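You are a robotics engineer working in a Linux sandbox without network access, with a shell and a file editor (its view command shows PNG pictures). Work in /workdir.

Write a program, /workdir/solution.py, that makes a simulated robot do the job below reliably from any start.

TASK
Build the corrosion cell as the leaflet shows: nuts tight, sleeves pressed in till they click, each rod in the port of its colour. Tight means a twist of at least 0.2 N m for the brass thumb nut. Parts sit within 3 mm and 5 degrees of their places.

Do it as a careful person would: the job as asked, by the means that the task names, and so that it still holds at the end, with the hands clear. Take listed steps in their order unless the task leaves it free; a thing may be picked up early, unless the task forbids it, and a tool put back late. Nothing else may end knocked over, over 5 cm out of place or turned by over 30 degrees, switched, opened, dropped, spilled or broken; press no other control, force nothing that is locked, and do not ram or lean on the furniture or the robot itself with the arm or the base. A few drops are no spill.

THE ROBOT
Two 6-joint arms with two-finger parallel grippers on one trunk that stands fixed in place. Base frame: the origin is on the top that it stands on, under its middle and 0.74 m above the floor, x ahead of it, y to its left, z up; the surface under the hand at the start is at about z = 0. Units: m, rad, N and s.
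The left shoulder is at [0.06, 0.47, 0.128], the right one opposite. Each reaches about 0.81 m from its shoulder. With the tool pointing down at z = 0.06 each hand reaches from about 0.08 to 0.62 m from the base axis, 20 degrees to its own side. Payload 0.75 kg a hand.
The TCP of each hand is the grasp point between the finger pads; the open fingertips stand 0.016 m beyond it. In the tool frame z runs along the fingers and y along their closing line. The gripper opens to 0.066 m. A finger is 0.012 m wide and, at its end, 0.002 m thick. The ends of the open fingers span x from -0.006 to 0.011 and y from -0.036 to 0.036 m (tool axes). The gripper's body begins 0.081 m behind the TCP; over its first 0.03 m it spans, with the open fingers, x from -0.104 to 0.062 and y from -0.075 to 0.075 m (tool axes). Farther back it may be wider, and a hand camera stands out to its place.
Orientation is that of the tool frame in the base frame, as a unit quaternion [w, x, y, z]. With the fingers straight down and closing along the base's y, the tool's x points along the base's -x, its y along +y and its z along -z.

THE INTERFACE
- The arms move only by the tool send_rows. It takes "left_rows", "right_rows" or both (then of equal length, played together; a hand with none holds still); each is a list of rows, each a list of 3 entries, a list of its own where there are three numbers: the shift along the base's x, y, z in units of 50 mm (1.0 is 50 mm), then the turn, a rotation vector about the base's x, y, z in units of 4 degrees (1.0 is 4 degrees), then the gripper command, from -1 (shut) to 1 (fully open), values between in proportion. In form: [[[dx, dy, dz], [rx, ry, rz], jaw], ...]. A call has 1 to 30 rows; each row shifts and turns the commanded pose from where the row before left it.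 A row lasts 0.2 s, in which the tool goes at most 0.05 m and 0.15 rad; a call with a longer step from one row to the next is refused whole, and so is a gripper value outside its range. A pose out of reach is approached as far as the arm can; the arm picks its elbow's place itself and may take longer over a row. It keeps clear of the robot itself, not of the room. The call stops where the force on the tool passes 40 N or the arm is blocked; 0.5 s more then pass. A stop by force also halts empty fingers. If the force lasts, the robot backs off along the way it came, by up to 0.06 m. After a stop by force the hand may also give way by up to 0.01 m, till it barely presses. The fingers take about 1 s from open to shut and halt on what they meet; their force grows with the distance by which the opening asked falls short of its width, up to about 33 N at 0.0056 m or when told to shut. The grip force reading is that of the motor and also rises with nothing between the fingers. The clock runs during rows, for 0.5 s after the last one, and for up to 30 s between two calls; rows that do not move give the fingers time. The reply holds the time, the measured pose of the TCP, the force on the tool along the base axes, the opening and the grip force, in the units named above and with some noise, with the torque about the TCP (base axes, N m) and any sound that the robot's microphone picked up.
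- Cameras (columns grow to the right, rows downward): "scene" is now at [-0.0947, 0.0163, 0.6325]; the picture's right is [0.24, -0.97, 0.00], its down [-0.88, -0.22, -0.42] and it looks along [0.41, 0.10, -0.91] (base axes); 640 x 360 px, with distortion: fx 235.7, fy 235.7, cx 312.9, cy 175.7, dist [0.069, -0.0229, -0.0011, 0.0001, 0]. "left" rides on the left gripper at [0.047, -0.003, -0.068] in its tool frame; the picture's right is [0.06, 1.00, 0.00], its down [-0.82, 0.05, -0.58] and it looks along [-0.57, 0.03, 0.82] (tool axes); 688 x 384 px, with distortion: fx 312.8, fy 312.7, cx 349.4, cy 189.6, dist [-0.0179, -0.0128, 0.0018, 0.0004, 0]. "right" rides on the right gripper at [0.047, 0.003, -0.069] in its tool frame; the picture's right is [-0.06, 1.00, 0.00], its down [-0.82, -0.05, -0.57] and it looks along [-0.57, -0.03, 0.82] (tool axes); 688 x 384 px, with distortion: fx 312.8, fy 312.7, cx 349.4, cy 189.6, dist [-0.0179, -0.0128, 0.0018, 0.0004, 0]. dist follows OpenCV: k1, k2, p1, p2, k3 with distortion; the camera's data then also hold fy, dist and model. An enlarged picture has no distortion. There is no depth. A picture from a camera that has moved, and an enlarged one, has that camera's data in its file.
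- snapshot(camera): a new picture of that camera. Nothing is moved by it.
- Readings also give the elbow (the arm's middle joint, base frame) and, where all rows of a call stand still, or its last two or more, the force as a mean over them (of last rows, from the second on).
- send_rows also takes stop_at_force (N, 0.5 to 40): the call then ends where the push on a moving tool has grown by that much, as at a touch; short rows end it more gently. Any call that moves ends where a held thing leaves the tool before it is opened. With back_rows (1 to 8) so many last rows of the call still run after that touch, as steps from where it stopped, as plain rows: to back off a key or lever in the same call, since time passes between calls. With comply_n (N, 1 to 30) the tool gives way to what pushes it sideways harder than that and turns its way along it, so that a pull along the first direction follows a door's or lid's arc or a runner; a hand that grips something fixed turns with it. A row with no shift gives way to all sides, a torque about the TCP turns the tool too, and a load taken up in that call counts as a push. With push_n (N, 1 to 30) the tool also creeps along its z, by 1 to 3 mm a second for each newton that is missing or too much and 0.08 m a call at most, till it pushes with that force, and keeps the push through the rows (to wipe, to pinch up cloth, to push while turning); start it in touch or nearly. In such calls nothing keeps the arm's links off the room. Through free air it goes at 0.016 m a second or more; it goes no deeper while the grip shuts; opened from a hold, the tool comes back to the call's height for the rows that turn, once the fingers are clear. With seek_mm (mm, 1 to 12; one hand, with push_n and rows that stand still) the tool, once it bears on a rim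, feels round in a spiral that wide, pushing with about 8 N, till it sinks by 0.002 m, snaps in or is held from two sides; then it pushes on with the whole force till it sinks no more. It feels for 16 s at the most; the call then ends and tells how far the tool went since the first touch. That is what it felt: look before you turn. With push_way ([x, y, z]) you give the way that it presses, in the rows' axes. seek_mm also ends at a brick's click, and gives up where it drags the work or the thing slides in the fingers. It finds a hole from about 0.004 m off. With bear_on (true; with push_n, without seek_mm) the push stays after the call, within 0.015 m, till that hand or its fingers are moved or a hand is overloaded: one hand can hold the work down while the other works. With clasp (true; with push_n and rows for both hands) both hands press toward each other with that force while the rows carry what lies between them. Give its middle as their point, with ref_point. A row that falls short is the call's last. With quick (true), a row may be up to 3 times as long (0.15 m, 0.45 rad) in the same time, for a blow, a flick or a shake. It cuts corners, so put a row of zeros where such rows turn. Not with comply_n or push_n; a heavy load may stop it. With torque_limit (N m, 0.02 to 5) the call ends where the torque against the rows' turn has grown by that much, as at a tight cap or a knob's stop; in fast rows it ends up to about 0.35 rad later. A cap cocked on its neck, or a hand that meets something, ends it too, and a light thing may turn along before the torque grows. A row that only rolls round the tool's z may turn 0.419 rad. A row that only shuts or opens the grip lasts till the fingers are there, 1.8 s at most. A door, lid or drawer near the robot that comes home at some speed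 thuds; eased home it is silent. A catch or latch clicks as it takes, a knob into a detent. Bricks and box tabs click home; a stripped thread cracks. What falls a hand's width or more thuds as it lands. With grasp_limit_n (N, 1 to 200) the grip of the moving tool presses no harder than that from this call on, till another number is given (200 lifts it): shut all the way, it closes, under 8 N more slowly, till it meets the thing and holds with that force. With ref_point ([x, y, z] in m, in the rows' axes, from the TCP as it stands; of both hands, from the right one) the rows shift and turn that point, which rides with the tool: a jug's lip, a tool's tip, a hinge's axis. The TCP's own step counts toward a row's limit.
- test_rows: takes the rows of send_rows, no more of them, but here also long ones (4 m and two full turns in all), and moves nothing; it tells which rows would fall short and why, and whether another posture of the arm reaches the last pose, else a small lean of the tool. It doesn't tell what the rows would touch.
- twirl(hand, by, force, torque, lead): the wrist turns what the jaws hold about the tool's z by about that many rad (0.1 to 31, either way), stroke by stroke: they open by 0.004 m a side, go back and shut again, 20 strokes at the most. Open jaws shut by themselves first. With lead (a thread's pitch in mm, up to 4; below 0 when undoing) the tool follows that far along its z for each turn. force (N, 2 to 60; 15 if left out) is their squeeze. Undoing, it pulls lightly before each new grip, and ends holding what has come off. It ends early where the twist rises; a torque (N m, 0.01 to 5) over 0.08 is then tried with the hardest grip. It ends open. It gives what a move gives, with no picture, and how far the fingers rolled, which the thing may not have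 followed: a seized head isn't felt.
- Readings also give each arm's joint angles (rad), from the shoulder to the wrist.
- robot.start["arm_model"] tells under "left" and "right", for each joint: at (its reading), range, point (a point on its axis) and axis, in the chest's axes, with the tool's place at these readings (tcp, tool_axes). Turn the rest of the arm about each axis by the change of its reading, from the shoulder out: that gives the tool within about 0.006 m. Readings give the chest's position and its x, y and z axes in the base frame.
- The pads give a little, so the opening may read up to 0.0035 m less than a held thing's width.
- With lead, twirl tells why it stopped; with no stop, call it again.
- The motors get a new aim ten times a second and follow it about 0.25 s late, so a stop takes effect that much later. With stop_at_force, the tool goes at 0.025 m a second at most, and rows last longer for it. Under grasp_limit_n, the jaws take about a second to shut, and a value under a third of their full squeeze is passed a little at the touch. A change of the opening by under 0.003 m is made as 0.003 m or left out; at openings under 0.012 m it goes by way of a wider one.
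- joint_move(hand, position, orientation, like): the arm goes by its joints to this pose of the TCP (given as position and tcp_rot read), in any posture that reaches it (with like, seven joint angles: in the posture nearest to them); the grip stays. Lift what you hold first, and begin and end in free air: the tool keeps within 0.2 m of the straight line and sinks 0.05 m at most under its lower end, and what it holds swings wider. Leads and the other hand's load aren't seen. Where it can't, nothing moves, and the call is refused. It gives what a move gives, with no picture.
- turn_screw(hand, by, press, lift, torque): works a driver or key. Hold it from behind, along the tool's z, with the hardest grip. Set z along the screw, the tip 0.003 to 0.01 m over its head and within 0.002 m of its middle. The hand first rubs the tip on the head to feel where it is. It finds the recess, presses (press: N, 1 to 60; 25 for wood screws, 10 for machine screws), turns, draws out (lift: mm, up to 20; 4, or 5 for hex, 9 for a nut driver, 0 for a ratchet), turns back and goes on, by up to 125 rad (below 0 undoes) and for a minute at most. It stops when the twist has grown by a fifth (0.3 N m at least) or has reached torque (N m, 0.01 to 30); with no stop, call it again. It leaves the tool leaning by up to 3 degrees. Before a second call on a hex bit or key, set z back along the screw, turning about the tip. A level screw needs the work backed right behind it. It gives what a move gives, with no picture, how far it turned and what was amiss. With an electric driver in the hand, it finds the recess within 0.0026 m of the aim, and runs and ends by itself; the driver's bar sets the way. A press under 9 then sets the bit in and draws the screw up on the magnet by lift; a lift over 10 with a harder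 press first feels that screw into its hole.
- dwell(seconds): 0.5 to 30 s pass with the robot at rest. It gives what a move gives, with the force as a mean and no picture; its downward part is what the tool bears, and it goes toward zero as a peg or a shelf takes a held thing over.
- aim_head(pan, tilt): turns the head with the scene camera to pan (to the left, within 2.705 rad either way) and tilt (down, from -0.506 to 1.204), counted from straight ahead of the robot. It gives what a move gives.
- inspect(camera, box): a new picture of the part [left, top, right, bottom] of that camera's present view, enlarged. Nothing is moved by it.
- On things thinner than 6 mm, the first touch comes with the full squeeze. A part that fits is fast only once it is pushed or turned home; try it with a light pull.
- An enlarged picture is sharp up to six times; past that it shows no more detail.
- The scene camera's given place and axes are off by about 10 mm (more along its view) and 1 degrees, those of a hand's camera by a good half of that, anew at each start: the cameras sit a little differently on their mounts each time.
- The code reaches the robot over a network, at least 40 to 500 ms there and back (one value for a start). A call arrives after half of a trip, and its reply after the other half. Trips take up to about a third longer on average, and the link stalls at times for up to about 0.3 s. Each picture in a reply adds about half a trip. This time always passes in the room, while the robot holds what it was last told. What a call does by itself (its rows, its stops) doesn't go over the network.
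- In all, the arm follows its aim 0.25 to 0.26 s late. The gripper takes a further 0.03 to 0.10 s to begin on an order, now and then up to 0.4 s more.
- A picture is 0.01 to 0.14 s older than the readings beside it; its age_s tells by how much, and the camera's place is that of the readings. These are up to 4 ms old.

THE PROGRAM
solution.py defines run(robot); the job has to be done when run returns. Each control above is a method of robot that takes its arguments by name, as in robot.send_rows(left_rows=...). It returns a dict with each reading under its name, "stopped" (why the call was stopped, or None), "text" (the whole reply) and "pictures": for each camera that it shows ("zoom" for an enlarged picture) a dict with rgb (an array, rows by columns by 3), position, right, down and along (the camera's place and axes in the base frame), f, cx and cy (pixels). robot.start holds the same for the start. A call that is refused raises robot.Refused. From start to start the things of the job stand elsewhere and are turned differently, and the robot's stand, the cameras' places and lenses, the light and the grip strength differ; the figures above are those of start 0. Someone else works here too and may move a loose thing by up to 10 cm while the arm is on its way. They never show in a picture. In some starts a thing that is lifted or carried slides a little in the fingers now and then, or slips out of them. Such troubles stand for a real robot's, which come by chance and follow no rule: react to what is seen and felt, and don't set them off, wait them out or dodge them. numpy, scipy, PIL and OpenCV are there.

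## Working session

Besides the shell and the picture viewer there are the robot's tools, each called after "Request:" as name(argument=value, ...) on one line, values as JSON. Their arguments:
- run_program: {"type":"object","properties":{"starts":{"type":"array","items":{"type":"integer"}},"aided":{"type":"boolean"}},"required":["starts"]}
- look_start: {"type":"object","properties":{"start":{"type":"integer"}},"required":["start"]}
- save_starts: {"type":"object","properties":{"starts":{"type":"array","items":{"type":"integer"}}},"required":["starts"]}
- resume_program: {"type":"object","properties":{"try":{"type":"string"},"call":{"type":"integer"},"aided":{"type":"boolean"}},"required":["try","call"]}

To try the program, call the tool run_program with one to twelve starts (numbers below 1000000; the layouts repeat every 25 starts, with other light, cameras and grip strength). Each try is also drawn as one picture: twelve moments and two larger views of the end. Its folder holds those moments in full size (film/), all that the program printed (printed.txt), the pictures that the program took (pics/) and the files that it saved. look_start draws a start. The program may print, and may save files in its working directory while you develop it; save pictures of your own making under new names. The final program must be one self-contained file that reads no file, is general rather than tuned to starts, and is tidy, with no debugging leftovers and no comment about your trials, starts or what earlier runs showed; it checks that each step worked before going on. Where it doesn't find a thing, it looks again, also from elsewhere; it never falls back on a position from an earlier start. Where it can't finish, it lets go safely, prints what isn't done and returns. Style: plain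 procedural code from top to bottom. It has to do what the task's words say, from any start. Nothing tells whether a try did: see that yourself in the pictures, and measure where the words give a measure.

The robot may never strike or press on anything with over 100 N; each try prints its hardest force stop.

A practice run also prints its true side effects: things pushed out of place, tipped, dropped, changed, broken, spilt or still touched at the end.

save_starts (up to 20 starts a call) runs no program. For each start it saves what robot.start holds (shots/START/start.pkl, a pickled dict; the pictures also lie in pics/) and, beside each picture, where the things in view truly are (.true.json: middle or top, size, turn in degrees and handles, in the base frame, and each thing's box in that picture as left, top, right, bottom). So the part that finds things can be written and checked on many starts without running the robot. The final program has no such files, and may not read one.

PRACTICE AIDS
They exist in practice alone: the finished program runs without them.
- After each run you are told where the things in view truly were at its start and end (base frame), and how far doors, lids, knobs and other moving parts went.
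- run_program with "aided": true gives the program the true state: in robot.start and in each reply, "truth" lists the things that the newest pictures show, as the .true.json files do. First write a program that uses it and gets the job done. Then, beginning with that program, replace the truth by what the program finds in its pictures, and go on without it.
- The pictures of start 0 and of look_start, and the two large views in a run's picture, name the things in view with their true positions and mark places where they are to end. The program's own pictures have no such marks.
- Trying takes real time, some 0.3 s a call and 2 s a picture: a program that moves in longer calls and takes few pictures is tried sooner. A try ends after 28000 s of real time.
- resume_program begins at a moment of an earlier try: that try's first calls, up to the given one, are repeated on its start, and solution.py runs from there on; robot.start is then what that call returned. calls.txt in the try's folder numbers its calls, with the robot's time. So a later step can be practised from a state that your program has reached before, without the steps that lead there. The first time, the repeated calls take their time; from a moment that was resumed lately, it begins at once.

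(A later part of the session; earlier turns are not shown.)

Request:
run_program(starts=[31,37,39,42,93,94,225,226,227,228,229,230])

```text
start 31: the program ran to its end; ended at 1581 s after 885 calls; force stops 1, the hardest at 45 N; side effects: none; picture: runs/055_start31/film.png
truly, at the start (base frame, m): cell stand middle [0.307, -0.006, 0.06], turned -97.0 degrees; glass jar middle [0.142, 0.143, 0.041], turned -95.0 degrees; orange rim gasket middle [0.362, 0.163, 0.006], turned -81.0 degrees; white cell lid middle [0.27, 0.365, 0.014], turned -132.0 degrees; green specimen rod middle [0.38, -0.273, 0.077], turned -90.0 degrees; purple gas tube middle [0.38, -0.365, 0.068], turned -90.0 degrees; red graphite rod middle [0.38, -0.135, 0.068], turned -90.0 degrees; red graphite rod middle [0.38, -0.319, 0.068], turned -90.0 degrees; blue reference electrode middle [0.38, -0.227, 0.068], turned -90.0 degrees; yellow temperature probe middle [0.38, -0.181, 0.068], turned -90.0 degrees; brass thumb nut middle [0.363, -0.488, 0.008], turned -20.0 degrees; brass thumb nut middle [0.314, -0.423, 0.008], turned -35.0 degrees; brass thumb nut middle [0.266, -0.15, 0.008], turned 106.0 degrees; black port sleeve middle [0.217, -0.134, 0.012], turned -89.0 degrees; black port sleeve middle [0.18, -0.093, 0.012], turned 58.0 degrees; black port sleeve middle [0.143, -0.173, 0.012], turned 13.0 degrees
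truly, at the end (base frame, m): cell stand middle [0.308, -0.007, 0.06], turned -97.0 degrees; glass jar middle [0.307, -0.007, 0.05], turned -56.0 degrees; white cell lid middle [0.308, -0.006, 0.108], turned -97.0 degrees; green specimen rod middle [0.308, -0.007, 0.101], turned -107.0 degrees; purple gas tube middle [0.341, -0.011, 0.092], turned -107.0 degrees; red graphite rod middle [0.322, 0.024, 0.092], turned -116.0 degrees; red graphite rod middle [0.314, -0.039, 0.092], turned -96.0 degrees; blue reference electrode middle [0.284, 0.017, 0.092], turned -127.0 degrees; yellow temperature probe middle [0.279, -0.022, 0.092], turned -152.0 degrees; brass thumb nut middle [0.264, -0.055, 0.111], turned -96.0 degrees; brass thumb nut middle [0.278, 0.051, 0.111], turned -18.0 degrees; brass thumb nut middle [0.372, -0.015, 0.111], turned -15.0 degrees; black port sleeve middle [0.341, -0.011, 0.107], turned -166.0 degrees; black port sleeve middle [0.322, 0.023, 0.107], turned 147.0 degrees; black port sleeve middle [0.308, -0.006, 0.125], turned 106.0 degrees; black port sleeve middle [0.279, -0.022, 0.107], turned 108.0 degrees
The cell is built.
calls 885 clock 1581 real 2285

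start 37: the program ran to its end; ended at 4313 s after 1957 calls; force stops 0; side effects: none; picture: runs/055_start37/film.png
truly, at the start (base frame, m): cell stand middle [0.33, -0.05, 0.06], turned -90.0 degrees; glass jar middle [0.213, 0.117, 0.041], turned -96.0 degrees; orange rim gasket middle [0.406, 0.12, 0.006], turned -66.0 degrees; white cell lid middle [0.312, 0.323, 0.014], turned 29.0 degrees; green specimen rod middle [0.411, -0.336, 0.077], turned -88.0 degrees; purple gas tube middle [0.414, -0.428, 0.068], turned -88.0 degrees; red graphite rod middle [0.407, -0.198, 0.068], turned -88.0 degrees; red graphite rod middle [0.413, -0.382, 0.068], turned -88.0 degrees; blue reference electrode middle [0.41, -0.29, 0.068], turned -88.0 degrees; yellow temperature probe middle [0.409, -0.244, 0.068], turned -88.0 degrees; brass thumb nut middle [0.327, -0.422, 0.008], turned -8.0 degrees; brass thumb nut middle [0.479, -0.281, 0.008], turned -179.0 degrees; brass thumb nut middle [0.441, -0.076, 0.008], turned -104.0 degrees; black port sleeve middle [0.209, -0.465, 0.012], turned 168.0 degrees; black port sleeve middle [0.202, -0.012, 0.012], turned 102.0 degrees; black port sleeve middle [0.097, -0.225, 0.012], turned -125.0 degrees
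truly, at the end (base frame, m): cell stand middle [0.332, -0.05, 0.06], turned -89.0 degrees; glass jar middle [0.332, -0.049, 0.05], turned -54.0 degrees; white cell lid middle [0.332, -0.049, 0.108], turned -89.0 degrees; green specimen rod middle [0.411, -0.336, 0.077], turned -88.0 degrees; purple gas tube middle [0.414, -0.428, 0.068], turned -88.0 degrees; red graphite rod middle [0.407, -0.198, 0.068], turned -88.0 degrees; red graphite rod middle [0.413, -0.382, 0.068], turned -88.0 degrees; blue reference electrode middle [0.41, -0.29, 0.068], turned -88.0 degrees; yellow temperature probe middle [0.409, -0.244, 0.068], turned -88.0 degrees; brass thumb nut middle [0.296, -0.104, 0.111], turned 40.0 degrees; brass thumb nut middle [0.294, 0.003, 0.111], turned 13.0 degrees; brass thumb nut middle [0.397, -0.048, 0.111], turned 112.0 degrees; black port sleeve middle [0.209, -0.465, 0.012], turned 168.0 degrees; black port sleeve middle [0.363, -0.048, 0.11], turned 57.0 degrees; black port sleeve middle [0.097, -0.225, 0.012], turned -125.0 degrees; black port sleeve middle [0.342, -0.238, 0.012], turned -151.0 degrees
Trouble: the right arm's views do not agree
Trouble: the lid does not enter its seat
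Trouble: the nut is not where it was
Trouble: the nut does not enter its seat
Trouble: the nut does not sit in its place
Trouble: the sleeve does not enter its seat
Trouble: the sleeve does not enter its seat
Trouble: the sleeve does not enter its seat
Trouble: the sleeve does not enter its seat
Trouble: the sleeve does not sit in its place
Trouble: the sleeve does not sit in its place
Trouble: no hand can bring the sleeve to its place
Trouble: no hand can bring the sleeve to its place
Trouble: no hand can bring the sleeve to its place
Trouble: no hand can bring the sleeve to its place
Trouble: no hand can bring the sleeve to its place
Trouble: no hand can bring the sleeve to its place
Trouble: no hand can bring the sleeve to its place
Trouble: no hand can bring the sleeve to its place
Stopped: a step failed 10 times
Not done: sleeve not fast, sleeve not in place, sleeve not in place, sleeve not in place, sleeve not in place, sleeve not in place, green rod not in place, red rod not in place, red rod not in place, yellow rod not in place, blue rod not in place, purple rod not in place
calls 1957 clock 4313 real 6044

start 39: the program ran to its end; ended at 1595 s after 916 calls; force stops 0; side effects: none; picture: runs/055_start39/film.png
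truly, at the start (base frame, m): cell stand middle [0.386, -0.057, 0.06], turned -3.0 degrees; glass jar middle [0.304, 0.111, 0.041], turned -88.0 degrees; orange rim gasket middle [0.203, -0.014, 0.006], turned 89.0 degrees; white cell lid middle [0.199, 0.283, 0.014], turned -65.0 degrees; green specimen rod middle [0.428, -0.34, 0.077], turned -91.0 degrees; purple gas tube middle [0.427, -0.432, 0.068], turned -91.0 degrees; red graphite rod middle [0.429, -0.202, 0.068], turned -91.0 degrees; red graphite rod middle [0.427, -0.386, 0.068], turned -91.0 degrees; blue reference electrode middle [0.428, -0.294, 0.068], turned -91.0 degrees; yellow temperature probe middle [0.429, -0.248, 0.068], turned -91.0 degrees; brass thumb nut middle [0.545, -0.395, 0.008], turned -123.0 degrees; brass thumb nut middle [0.321, -0.262, 0.008], turned 117.0 degrees; brass thumb nut middle [0.33, -0.469, 0.008], turned 35.0 degrees; black port sleeve middle [0.137, -0.37, 0.012], turned -110.0 degrees; black port sleeve middle [0.55, -0.311, 0.012], turned 64.0 degrees; black port sleeve middle [0.432, -0.516, 0.012], turned 101.0 degrees
truly, at the end (base frame, m): cell stand middle [0.392, -0.067, 0.06], turned -7.0 degrees; glass jar middle [0.392, -0.066, 0.05], turned -170.0 degrees; white cell lid middle [0.392, -0.067, 0.108], turned -7.0 degrees; green specimen rod middle [0.392, -0.067, 0.101], turned -124.0 degrees; purple gas tube middle [0.396, -0.034, 0.092], turned -32.0 degrees; red graphite rod middle [0.424, -0.061, 0.092], turned -169.0 degrees; red graphite rod middle [0.362, -0.053, 0.092], turned -17.0 degrees; blue reference electrode middle [0.369, -0.091, 0.092], turned -64.0 degrees; yellow temperature probe middle [0.407, -0.096, 0.092], turned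 -94.0 degrees; brass thumb nut middle [0.44, -0.11, 0.111], turned 156.0 degrees; brass thumb nut middle [0.4, -0.003, 0.111], turned 113.0 degrees; brass thumb nut middle [0.335, -0.098, 0.111], turned 36.0 degrees; black port sleeve middle [0.369, -0.091, 0.107], turned 22.0 degrees; black port sleeve middle [0.362, -0.053, 0.107], turned 37.0 degrees; black port sleeve middle [0.396, -0.034, 0.107], turned -161.0 degrees; black port sleeve middle [0.392, -0.067, 0.125], turned -8.0 degrees
Trouble: the right arm was stopped on its way: stopped in row 7 (right hand): the held thing left the tool; the commanded pose is now the measured one
Trouble: the fingers lost a nut
The cell is built.
calls 916 clock 1595 real 2423

start 42: the program ran to its end; ended at 1785 s after 863 calls; force stops 0; side effects: none; picture: runs/055_start42/film.png
truly, at the start (base frame, m): cell stand middle [0.173, -0.002, 0.06], turned 74.0 degrees; glass jar middle [0.17, 0.181, 0.041], turned -76.0 degrees; orange rim gasket middle [0.329, 0.195, 0.006], turned -87.0 degrees; white cell lid middle [0.262, 0.371, 0.014], turned 69.0 degrees; green specimen rod middle [0.384, -0.3, 0.077], turned -93.0 degrees; purple gas tube middle [0.379, -0.392, 0.068], turned -93.0 degrees; red graphite rod middle [0.392, -0.162, 0.068], turned -93.0 degrees; red graphite rod middle [0.382, -0.346, 0.068], turned -93.0 degrees; blue reference electrode middle [0.387, -0.254, 0.068], turned -93.0 degrees; yellow temperature probe middle [0.389, -0.208, 0.068], turned -93.0 degrees; brass thumb nut middle [0.3, -0.18, 0.008], turned 155.0 degrees; brass thumb nut middle [0.308, -0.473, 0.008], turned -113.0 degrees; brass thumb nut middle [0.322, -0.321, 0.008], turned -89.0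 degrees; black port sleeve middle [0.206, -0.232, 0.012], turned -75.0 degrees; black port sleeve middle [0.355, 0.005, 0.012], turned 11.0 degrees; black port sleeve middle [0.317, -0.084, 0.012], turned -123.0 degrees
truly, at the end (base frame, m): cell stand middle [0.173, -0.002, 0.06], turned 73.0 degrees; glass jar middle [0.174, -0.003, 0.05], turned -2.0 degrees; orange rim gasket middle [0.174, -0.003, 0.088], turned -174.0 degrees; white cell lid middle [0.173, -0.003, 0.108], turned 73.0 degrees; green specimen rod middle [0.172, -0.002, 0.101], turned -95.0 degrees; purple gas tube middle [0.141, 0.007, 0.092], turned -114.0 degrees; red graphite rod middle [0.172, 0.03, 0.092], turned -91.0 degrees; red graphite rod middle [0.153, -0.029, 0.092], turned 65.0 degrees; blue reference electrode middle [0.193, -0.029, 0.092], turned 4.0 degrees; yellow temperature probe middle [0.204, 0.008, 0.092], turned -171.0 degrees; brass thumb nut middle [0.111, 0.017, 0.111], turned 39.0 degrees; brass thumb nut middle [0.224, 0.038, 0.111], turned -154.0 degrees; brass thumb nut middle [0.193, -0.064, 0.111], turned 176.0 degrees; black port sleeve middle [0.192, -0.029, 0.107], turned -38.0 degrees; black port sleeve middle [0.172, 0.03, 0.107], turned 28.0 degrees; black port sleeve middle [0.154, -0.03, 0.107], turned -46.0 degrees
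The cell is built.
calls 863 clock 1785 real 2470

start 93: the program ran to its end; ended at 1815 s after 840 calls; force stops 0; side effects: none; picture: runs/055_start93/film.png
truly, at the start (base frame, m): cell stand middle [0.268, 0.009, 0.06], turned -86.0 degrees; glass jar middle [0.237, 0.174, 0.041], turned -69.0 degrees; orange rim gasket middle [0.375, 0.165, 0.006], turned -90.0 degrees; white cell lid middle [0.35, 0.397, 0.014], turned -84.0 degrees; green specimen rod middle [0.38, -0.273, 0.077], turned -90.0 degrees; purple gas tube middle [0.38, -0.365, 0.068], turned -90.0 degrees; red graphite rod middle [0.38, -0.135, 0.068], turned -90.0 degrees; red graphite rod middle [0.38, -0.319, 0.068], turned -90.0 degrees; blue reference electrode middle [0.38, -0.227, 0.068], turned -90.0 degrees; yellow temperature probe middle [0.38, -0.181, 0.068], turned -90.0 degrees; brass thumb nut middle [0.514, -0.238, 0.008], turned -142.0 degrees; brass thumb nut middle [0.164, -0.335, 0.008], turned 123.0 degrees; brass thumb nut middle [0.208, -0.408, 0.008], turned 101.0 degrees; black port sleeve middle [0.131, -0.151, 0.012], turned -30.0 degrees; black port sleeve middle [0.585, -0.323, 0.012], turned -136.0 degrees; black port sleeve middle [0.107, 0.022, 0.012], turned 112.0 degrees
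truly, at the end (base frame, m): cell stand middle [0.268, 0.01, 0.06], turned -86.0 degrees; glass jar middle [0.268, 0.01, 0.05], turned -41.0 degrees; orange rim gasket middle [0.268, 0.01, 0.088], turned -82.0 degrees; white cell lid middle [0.268, 0.011, 0.108], turned -86.0 degrees; green specimen rod middle [0.268, 0.011, 0.101], turned -101.0 degrees; purple gas tube middle [0.301, 0.013, 0.092], turned -94.0 degrees; red graphite rod middle [0.276, 0.043, 0.092], turned -101.0 degrees; red graphite rod middle [0.281, -0.019, 0.092], turned -95.0 degrees; blue reference electrode middle [0.24, 0.029, 0.092], turned -121.0 degrees; yellow temperature probe middle [0.243, -0.01, 0.092], turned -130.0 degrees; brass thumb nut middle [0.227, 0.061, 0.111], turned 145.0 degrees; brass thumb nut middle [0.333, 0.015, 0.111], turned -105.0 degrees; brass thumb nut middle [0.235, -0.045, 0.112], turned 166.0 degrees; black port sleeve middle [0.281, -0.02, 0.107], turned -31.0 degrees; black port sleeve middle [0.301, 0.013, 0.107], turned 39.0 degrees; black port sleeve middle [0.276, 0.043, 0.107], turned 47.0 degrees
The cell is built.
calls 840 clock 1815 real 2521

start 94: the program ran to its end; ended at 1950 s after 1057 calls; force stops 0; side effects: none; picture: runs/055_start94/film.png
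truly, at the start (base frame, m): cell stand middle [0.298, 0.0, 0.06], turned -91.0 degrees; glass jar middle [0.11, 0.171, 0.041], turned -2.0 degrees; orange rim gasket middle [0.37, 0.168, 0.006], turned -95.0 degrees; white cell lid middle [0.255, 0.347, 0.014], turned -168.0 degrees; green specimen rod middle [0.365, -0.283, 0.077], turned -91.0 degrees; purple gas tube middle [0.364, -0.375, 0.068], turned -91.0 degrees; red graphite rod middle [0.367, -0.145, 0.068], turned -91.0 degrees; red graphite rod middle [0.365, -0.329, 0.068], turned -91.0 degrees; blue reference electrode middle [0.366, -0.237, 0.068], turned -91.0 degrees; yellow temperature probe middle [0.367, -0.191, 0.068], turned -91.0 degrees; brass thumb nut middle [0.177, -0.122, 0.008], turned -66.0 degrees; brass thumb nut middle [0.183, -0.344, 0.008], turned 8.0 degrees; brass thumb nut middle [0.182, -0.071, 0.008], turned 17.0 degrees; black port sleeve middle [0.221, 0.111, 0.012], turned 126.0 degrees; black port sleeve middle [0.439, -0.347, 0.012], turned 154.0 degrees; black port sleeve middle [0.132, -0.061, 0.012], turned -13.0 degrees
truly, at the end (base frame, m): cell stand middle [0.299, 0.0, 0.06], turned -91.0 degrees; glass jar middle [0.299, 0.001, 0.05], turned 40.0 degrees; white cell lid middle [0.299, 0.0, 0.108], turned -92.0 degrees; green specimen rod middle [0.299, 0.0, 0.101], turned -107.0 degrees; purple gas tube middle [0.332, -0.001, 0.092], turned -102.0 degrees; red graphite rod middle [0.308, -0.031, 0.092], turned -92.0 degrees; red graphite rod middle [0.31, 0.031, 0.092], turned 59.0 degrees; blue reference electrode middle [0.273, 0.02, 0.092], turned -127.0 degrees; yellow temperature probe middle [0.272, -0.018, 0.092], turned -156.0 degrees; brass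 thumb nut middle [0.364, -0.001, 0.111], turned -148.0 degrees; brass thumb nut middle [0.26, -0.052, 0.111], turned 12.0 degrees; brass thumb nut middle [0.262, 0.054, 0.111], turned 142.0 degrees; black port sleeve middle [0.273, 0.02, 0.107], turned 16.0 degrees; black port sleeve middle [0.332, -0.001, 0.107], turned -43.0 degrees; black port sleeve middle [0.31, 0.031, 0.107], turned -30.0 degrees; black port sleeve middle [0.272, -0.019, 0.107], turned 67.0 degrees
Trouble: the nut is not where it was
Trouble: the right arm was stopped on its way: stopped in row 5 (right hand): the held thing left the tool; the commanded pose is now the measured one
The cell is built.
calls 1057 clock 1950 real 2905

start 225: the program ran to its end; ended at 1454 s after 850 calls; force stops 0; side effects: none; picture: runs/055_start225/film.png
truly, at the start (base frame, m): cell stand middle [0.163, -0.066, 0.06], turned -65.0 degrees; glass jar middle [0.121, 0.155, 0.041], turned -83.0 degrees; orange rim gasket middle [0.361, 0.117, 0.006], turned -66.0 degrees; white cell lid middle [0.322, 0.402, 0.014], turned -25.0 degrees; green specimen rod middle [0.38, -0.273, 0.077], turned -90.0 degrees; purple gas tube middle [0.38, -0.365, 0.068], turned -90.0 degrees; red graphite rod middle [0.38, -0.135, 0.068], turned -90.0 degrees; red graphite rod middle [0.38, -0.319, 0.068], turned -90.0 degrees; blue reference electrode middle [0.38, -0.227, 0.068], turned -90.0 degrees; yellow temperature probe middle [0.38, -0.181, 0.068], turned -90.0 degrees; brass thumb nut middle [0.26, -0.205, 0.008], turned -141.0 degrees; brass thumb nut middle [0.178, -0.325, 0.008], turned -135.0 degrees; brass thumb nut middle [0.279, -0.296, 0.008], turned -71.0 degrees; black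 port sleeve middle [0.235, -0.438, 0.012], turned -91.0 degrees; black port sleeve middle [0.202, -0.208, 0.012], turned -50.0 degrees; black port sleeve middle [0.059, -0.3, 0.012], turned 76.0 degrees
truly, at the end (base frame, m): cell stand middle [0.163, -0.066, 0.06], turned -66.0 degrees; glass jar middle [0.163, -0.066, 0.05], turned -30.0 degrees; white cell lid middle [0.163, -0.066, 0.108], turned -66.0 degrees; green specimen rod middle [0.163, -0.066, 0.101], turned -85.0 degrees; purple gas tube middle [0.193, -0.052, 0.092], turned 94.0 degrees; red graphite rod middle [0.16, -0.033, 0.092], turned -85.0 degrees; red graphite rod middle [0.185, -0.09, 0.092], turned -71.0 degrees; blue reference electrode middle [0.131, -0.059, 0.092], turned -116.0 degrees; yellow temperature probe middle [0.146, -0.094, 0.092], turned -125.0 degrees; brass thumb nut middle [0.222, -0.04, 0.111], turned -169.0 degrees; brass thumb nut middle [0.107, -0.033, 0.111], turned -154.0 degrees; brass thumb nut middle [0.151, -0.13, 0.111], turned -119.0 degrees; black port sleeve middle [0.193, -0.053, 0.107], turned -46.0 degrees; black port sleeve middle [0.131, -0.059, 0.107], turned 120.0 degrees; black port sleeve middle [0.146, -0.094, 0.107], turned 65.0 degrees; black port sleeve middle [0.16, -0.033, 0.107], turned -107.0 degrees
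Trouble: the sleeve is not where it was
The cell is built.
calls 850 clock 1454 real 2197

start 226: the program ran to its end; ended at 2425 s after 1201 calls; force stops 0; side effects: none; picture: runs/055_start226/film.png
truly, at the start (base frame, m): cell stand middle [0.174, -0.001, 0.06], turned -103.0 degrees; glass jar middle [0.088, 0.167, 0.041], turned -83.0 degrees; orange rim gasket middle [0.25, 0.19, 0.006], turned -68.0 degrees; white cell lid middle [0.233, 0.389, 0.014], turned 152.0 degrees; green specimen rod middle [0.293, -0.315, 0.077], turned -86.0 degrees; purple gas tube middle [0.299, -0.407, 0.068], turned -86.0 degrees; red graphite rod middle [0.284, -0.177, 0.068], turned -86.0 degrees; red graphite rod middle [0.296, -0.361, 0.068], turned -86.0 degrees; blue reference electrode middle [0.29, -0.269, 0.068], turned -86.0 degrees; yellow temperature probe middle [0.287, -0.223, 0.068], turned -86.0 degrees; brass thumb nut middle [0.062, -0.158, 0.008], turned -109.0 degrees; brass thumb nut middle [0.224, -0.471, 0.008], turned -143.0 degrees; brass thumb nut middle [0.128, -0.179, 0.008], turned 120.0 degrees; black port sleeve middle [0.109, -0.322, 0.012], turned 56.0 degrees; black port sleeve middle [0.316, -0.041, 0.012], turned -126.0 degrees; black port sleeve middle [0.152, -0.13, 0.012], turned -1.0 degrees
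truly, at the end (base frame, m): cell stand middle [0.174, -0.002, 0.06], turned -103.0 degrees; white cell lid middle [0.174, -0.002, 0.108], turned -104.0 degrees; green specimen rod middle [0.175, -0.002, 0.101], turned -91.0 degrees; purple gas tube middle [0.206, -0.009, 0.092], turned 60.0 degrees; red graphite rod middle [0.177, -0.034, 0.092], turned -99.0 degrees; red graphite rod middle [0.192, 0.027, 0.092], turned 40.0 degrees; blue reference electrode middle [0.153, 0.023, 0.092], turned 15.0 degrees; yellow temperature probe middle [0.144, -0.014, 0.092], turned -160.0 degrees; brass thumb nut middle [0.15, 0.059, 0.111], turned -173.0 degrees; brass thumb nut middle [0.126, -0.045, 0.111], turned -59.0 degrees; brass thumb nut middle [0.238, -0.016, 0.111], turned -24.0 degrees; black port sleeve middle [0.144, -0.014, 0.107], turned 18.0 degrees; black port sleeve middle [0.177, -0.035, 0.107], turned 0.0 degrees; black port sleeve middle [0.153, 0.023, 0.107], turned 26.0 degrees; black port sleeve middle [0.192, 0.027, 0.107], turned 66.0 degrees; black port sleeve middle [0.207, -0.009, 0.107], turned -115.0 degrees
Trouble: the sleeve is not where it was
The cell is built.
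calls 1201 clock 2425 real 3818

start 227: the program ran to its end; ended at 1519 s after 902 calls; force stops 0; side effects: none; picture: runs/055_start227/film.png
truly, at the start (base frame, m): cell stand middle [0.326, -0.06, 0.06], turned -88.0 degrees; glass jar middle [0.158, -0.043, 0.041], turned -8.0 degrees; orange rim gasket middle [0.406, 0.137, 0.006], turned -106.0 degrees; white cell lid middle [0.314, 0.32, 0.014], turned -18.0 degrees; green specimen rod middle [0.409, -0.319, 0.077], turned -94.0 degrees; purple gas tube middle [0.403, -0.41, 0.068], turned -94.0 degrees; red graphite rod middle [0.419, -0.181, 0.068], turned -94.0 degrees; red graphite rod middle [0.406, -0.364, 0.068], turned -94.0 degrees; blue reference electrode middle [0.412, -0.273, 0.068], turned -94.0 degrees; yellow temperature probe middle [0.415, -0.227, 0.068], turned -94.0 degrees; brass thumb nut middle [0.188, -0.137, 0.008], turned 78.0 degrees; brass thumb nut middle [0.139, -0.234, 0.008], turned -49.0 degrees; brass thumb nut middle [0.28, -0.341, 0.008], turned -164.0 degrees; black port sleeve middle [0.448, -0.062, 0.012], turned -96.0 degrees; black port sleeve middle [0.273, -0.182, 0.012], turned 177.0 degrees; black port sleeve middle [0.487, -0.466, 0.012], turned -170.0 degrees
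truly, at the end (base frame, m): cell stand middle [0.325, -0.062, 0.06], turned -88.0 degrees; glass jar middle [0.324, -0.063, 0.05], turned -53.0 degrees; orange rim gasket middle [0.325, -0.063, 0.088], turned -65.0 degrees; white cell lid middle [0.325, -0.063, 0.108], turned -88.0 degrees; green specimen rod middle [0.325, -0.063, 0.101], turned -108.0 degrees; purple gas tube middle [0.359, -0.061, 0.092], turned -112.0 degrees; red graphite rod middle [0.335, -0.031, 0.092], turned -102.0 degrees; red graphite rod middle [0.336, -0.093, 0.092], turned 73.0 degrees; blue reference electrode middle [0.298, -0.044, 0.092], turned -152.0 degrees; yellow temperature probe middle [0.299, -0.083, 0.092], turned -142.0 degrees; brass thumb nut middle [0.286, -0.01, 0.111], turned -61.0 degrees; brass thumb nut middle [0.39, -0.06, 0.111], turned -95.0 degrees; brass thumb nut middle [0.289, -0.116, 0.111], turned 132.0 degrees; black port sleeve middle [0.325, -0.063, 0.125], turned -179.0 degrees; black port sleeve middle [0.358, -0.062, 0.107], turned 178.0 degrees; black port sleeve middle [0.336, -0.094, 0.107], turned -94.0 degrees
The cell is built.
calls 902 clock 1519 real 2304

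start 228: the program ran to its end; ended at 324 s after 167 calls; force stops 0; side effects: none; picture: runs/055_start228/film.png
truly, at the start (base frame, m): cell stand middle [0.201, 0.011, 0.06], turned 84.0 degrees; glass jar middle [0.195, 0.169, 0.041], turned -81.0 degrees; orange rim gasket middle [0.365, 0.076, 0.006], turned 80.0 degrees; white cell lid middle [0.446, 0.364, 0.014], turned 111.0 degrees; green specimen rod middle [0.357, -0.321, 0.077], turned -92.0 degrees; purple gas tube middle [0.354, -0.413, 0.068], turned -92.0 degrees; red graphite rod middle [0.36, -0.183, 0.068], turned -92.0 degrees; red graphite rod middle [0.355, -0.367, 0.068], turned -92.0 degrees; blue reference electrode middle [0.358, -0.275, 0.068], turned -92.0 degrees; yellow temperature probe middle [0.359, -0.229, 0.068], turned -92.0 degrees; brass thumb nut middle [0.054, -0.152, 0.008], turned -156.0 degrees; brass thumb nut middle [0.241, -0.142, 0.008], turned -91.0 degrees; brass thumb nut middle [0.424, -0.313, 0.008], turned -32.0 degrees; black port sleeve middle [0.366, -0.116, 0.012], turned -125.0 degrees; black port sleeve middle [0.119, -0.283, 0.012], turned 152.0 degrees; black port sleeve middle [0.184, -0.309, 0.012], turned 141.0 degrees
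truly, at the end (base frame, m): cell stand middle [0.201, 0.011, 0.06], turned 84.0 degrees; glass jar middle [0.195, 0.169, 0.041], turned -81.0 degrees; orange rim gasket middle [0.365, 0.076, 0.006], turned 80.0 degrees; white cell lid middle [0.446, 0.364, 0.014], turned 111.0 degrees; green specimen rod middle [0.357, -0.321, 0.077], turned -92.0 degrees; purple gas tube middle [0.354, -0.413, 0.068], turned -92.0 degrees; red graphite rod middle [0.36, -0.183, 0.068], turned -92.0 degrees; red graphite rod middle [0.355, -0.367, 0.068], turned -92.0 degrees; blue reference electrode middle [0.358, -0.275, 0.068], turned -92.0 degrees; yellow temperature probe middle [0.359, -0.229, 0.068], turned -92.0 degrees; brass thumb nut middle [0.054, -0.152, 0.008], turned -156.0 degrees; brass thumb nut middle [0.241, -0.142, 0.008], turned -91.0 degrees; brass thumb nut middle [0.424, -0.313, 0.008], turned -32.0 degrees; black port sleeve middle [0.366, -0.116, 0.012], turned -125.0 degrees; black port sleeve middle [0.119, -0.283, 0.012], turned 152.0 degrees; black port sleeve middle [0.184, -0.309, 0.012], turned 141.0 degrees
Trouble: the right arm's views do not agree
Trouble: the right arm's views do not agree
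Trouble: the right arm's views do not agree
Trouble: the right arm's views do not agree
Trouble: the right arm's views do not agree
Stopped: a step failed 5 times
Not done: jar not in place, gasket not in place, lid not in place, nut not in place, nut not in place, nut not in place, sleeve not in place, sleeve not in place, sleeve not in place, sleeve not in place, sleeve not in place, sleeve not in place, green rod not in place, red rod not in place, red rod not in place, yellow rod not in place, blue rod not in place, purple rod not in place
calls 167 clock 324 real 675

start 229: the program ran to its end; ended at 1829 s after 868 calls; force stops 0; side effects: none; picture: runs/055_start229/film.png
truly, at the start (base frame, m): cell stand middle [0.242, -0.028, 0.06], turned -92.0 degrees; glass jar middle [0.167, 0.173, 0.041], turned -104.0 degrees; orange rim gasket middle [0.354, 0.145, 0.006], turned -102.0 degrees; white cell lid middle [0.286, 0.358, 0.014], turned 43.0 degrees; green specimen rod middle [0.388, -0.201, 0.077], turned -89.0 degrees; purple gas tube middle [0.389, -0.293, 0.068], turned -89.0 degrees; red graphite rod middle [0.385, -0.063, 0.068], turned -89.0 degrees; red graphite rod middle [0.388, -0.247, 0.068], turned -89.0 degrees; blue reference electrode middle [0.387, -0.155, 0.068], turned -89.0 degrees; yellow temperature probe middle [0.386, -0.109, 0.068], turned -89.0 degrees; brass thumb nut middle [0.309, -0.187, 0.008], turned -150.0 degrees; brass thumb nut middle [0.378, -0.375, 0.008], turned 164.0 degrees; brass thumb nut middle [0.168, -0.333, 0.008], turned 53.0 degrees; black port sleeve middle [0.126, -0.077, 0.012], turned 99.0 degrees; black port sleeve middle [0.393, -0.506, 0.012], turned -110.0 degrees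; black port sleeve middle [0.547, -0.245, 0.012], turned 79.0 degrees
truly, at the end (base frame, m): cell stand middle [0.238, -0.03, 0.06], turned -91.0 degrees; glass jar middle [0.238, -0.031, 0.05], turned -65.0 degrees; orange rim gasket middle [0.239, -0.031, 0.088], turned -70.0 degrees; white cell lid middle [0.239, -0.03, 0.108], turned -92.0 degrees; green specimen rod middle [0.239, -0.03, 0.101], turned -101.0 degrees; purple gas tube middle [0.272, -0.031, 0.092], turned 34.0 degrees; red graphite rod middle [0.248, -0.061, 0.092], turned -96.0 degrees; red graphite rod middle [0.25, 0.001, 0.092], turned -112.0 degrees; blue reference electrode middle [0.213, -0.01, 0.092], turned -141.0 degrees; yellow temperature probe middle [0.211, -0.048, 0.092], turned -151.0 degrees; brass thumb nut middle [0.202, 0.024, 0.111], turned 89.0 degrees; brass thumb nut middle [0.2, -0.082, 0.111], turned -172.0 degrees; brass thumb nut middle [0.303, -0.032, 0.111], turned -35.0 degrees; black port sleeve middle [0.213, -0.01, 0.107], turned 167.0 degrees; black port sleeve middle [0.272, -0.031, 0.107], turned -77.0 degrees; black port sleeve middle [0.239, -0.03, 0.125], turned 142.0 degrees
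Trouble: the fingers lost a nut
The cell is built.
calls 868 clock 1829 real 2580

start 230: the program ran to its end; ended at 1509 s after 860 calls; force stops 0; side effects: none; picture: runs/055_start230/film.png
truly, at the start (base frame, m): cell stand middle [0.157, 0.018, 0.06], turned -106.0 degrees; glass jar middle [0.395, 0.381, 0.041], turned -134.0 degrees; orange rim gasket middle [0.349, 0.078, 0.006], turned 78.0 degrees; white cell lid middle [0.208, 0.265, 0.014], turned -79.0 degrees; green specimen rod middle [0.391, -0.258, 0.077], turned -91.0 degrees; purple gas tube middle [0.39, -0.35, 0.068], turned -91.0 degrees; red graphite rod middle [0.393, -0.12, 0.068], turned -91.0 degrees; red graphite rod middle [0.39, -0.304, 0.068], turned -91.0 degrees; blue reference electrode middle [0.392, -0.212, 0.068], turned -91.0 degrees; yellow temperature probe middle [0.392, -0.166, 0.068], turned -91.0 degrees; brass thumb nut middle [0.455, -0.451, 0.008], turned -9.0 degrees; brass thumb nut middle [0.128, -0.119, 0.008], turned 106.0 degrees; brass thumb nut middle [0.352, -0.421, 0.008], turned 6.0 degrees; black port sleeve middle [0.318, -0.029, 0.012], turned -155.0 degrees; black port sleeve middle [0.303, -0.373, 0.012], turned -134.0 degrees; black port sleeve middle [0.282, -0.094, 0.012], turned -172.0 degrees
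truly, at the end (base frame, m): cell stand middle [0.157, 0.018, 0.06], turned -106.0 degrees; glass jar middle [0.157, 0.019, 0.05], turned 137.0 degrees; orange rim gasket middle [0.157, 0.019, 0.088], turned 112.0 degrees; white cell lid middle [0.157, 0.019, 0.108], turned -106.0 degrees; green specimen rod middle [0.157, 0.019, 0.101], turned -88.0 degrees; purple gas tube middle [0.189, 0.01, 0.092], turned 19.0 degrees; red graphite rod middle [0.158, -0.014, 0.092], turned -110.0 degrees; red graphite rod middle [0.175, 0.046, 0.092], turned -122.0 degrees; blue reference electrode middle [0.137, 0.044, 0.092], turned -15.0 degrees; yellow temperature probe middle [0.126, 0.007, 0.092], turned -158.0 degrees; brass thumb nut middle [0.107, -0.023, 0.111], turned 108.0 degrees; brass thumb nut middle [0.136, 0.079, 0.111], turned 74.0 degrees; brass thumb nut middle [0.22, 0.001, 0.111], turned 18.0 degrees; black port sleeve middle [0.157, 0.019, 0.125], turned -107.0 degrees; black port sleeve middle [0.175, 0.046, 0.107], turned -81.0 degrees; black port sleeve middle [0.137, 0.044, 0.107], turned -163.0 degrees
Trouble: the jar is not where it was
Trouble: the left arm was stopped on its way: stopped in row 5 (left hand): the held thing left the tool; the commanded pose is now the measured one
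The cell is built.
calls 860 clock 1509 real 2264
```

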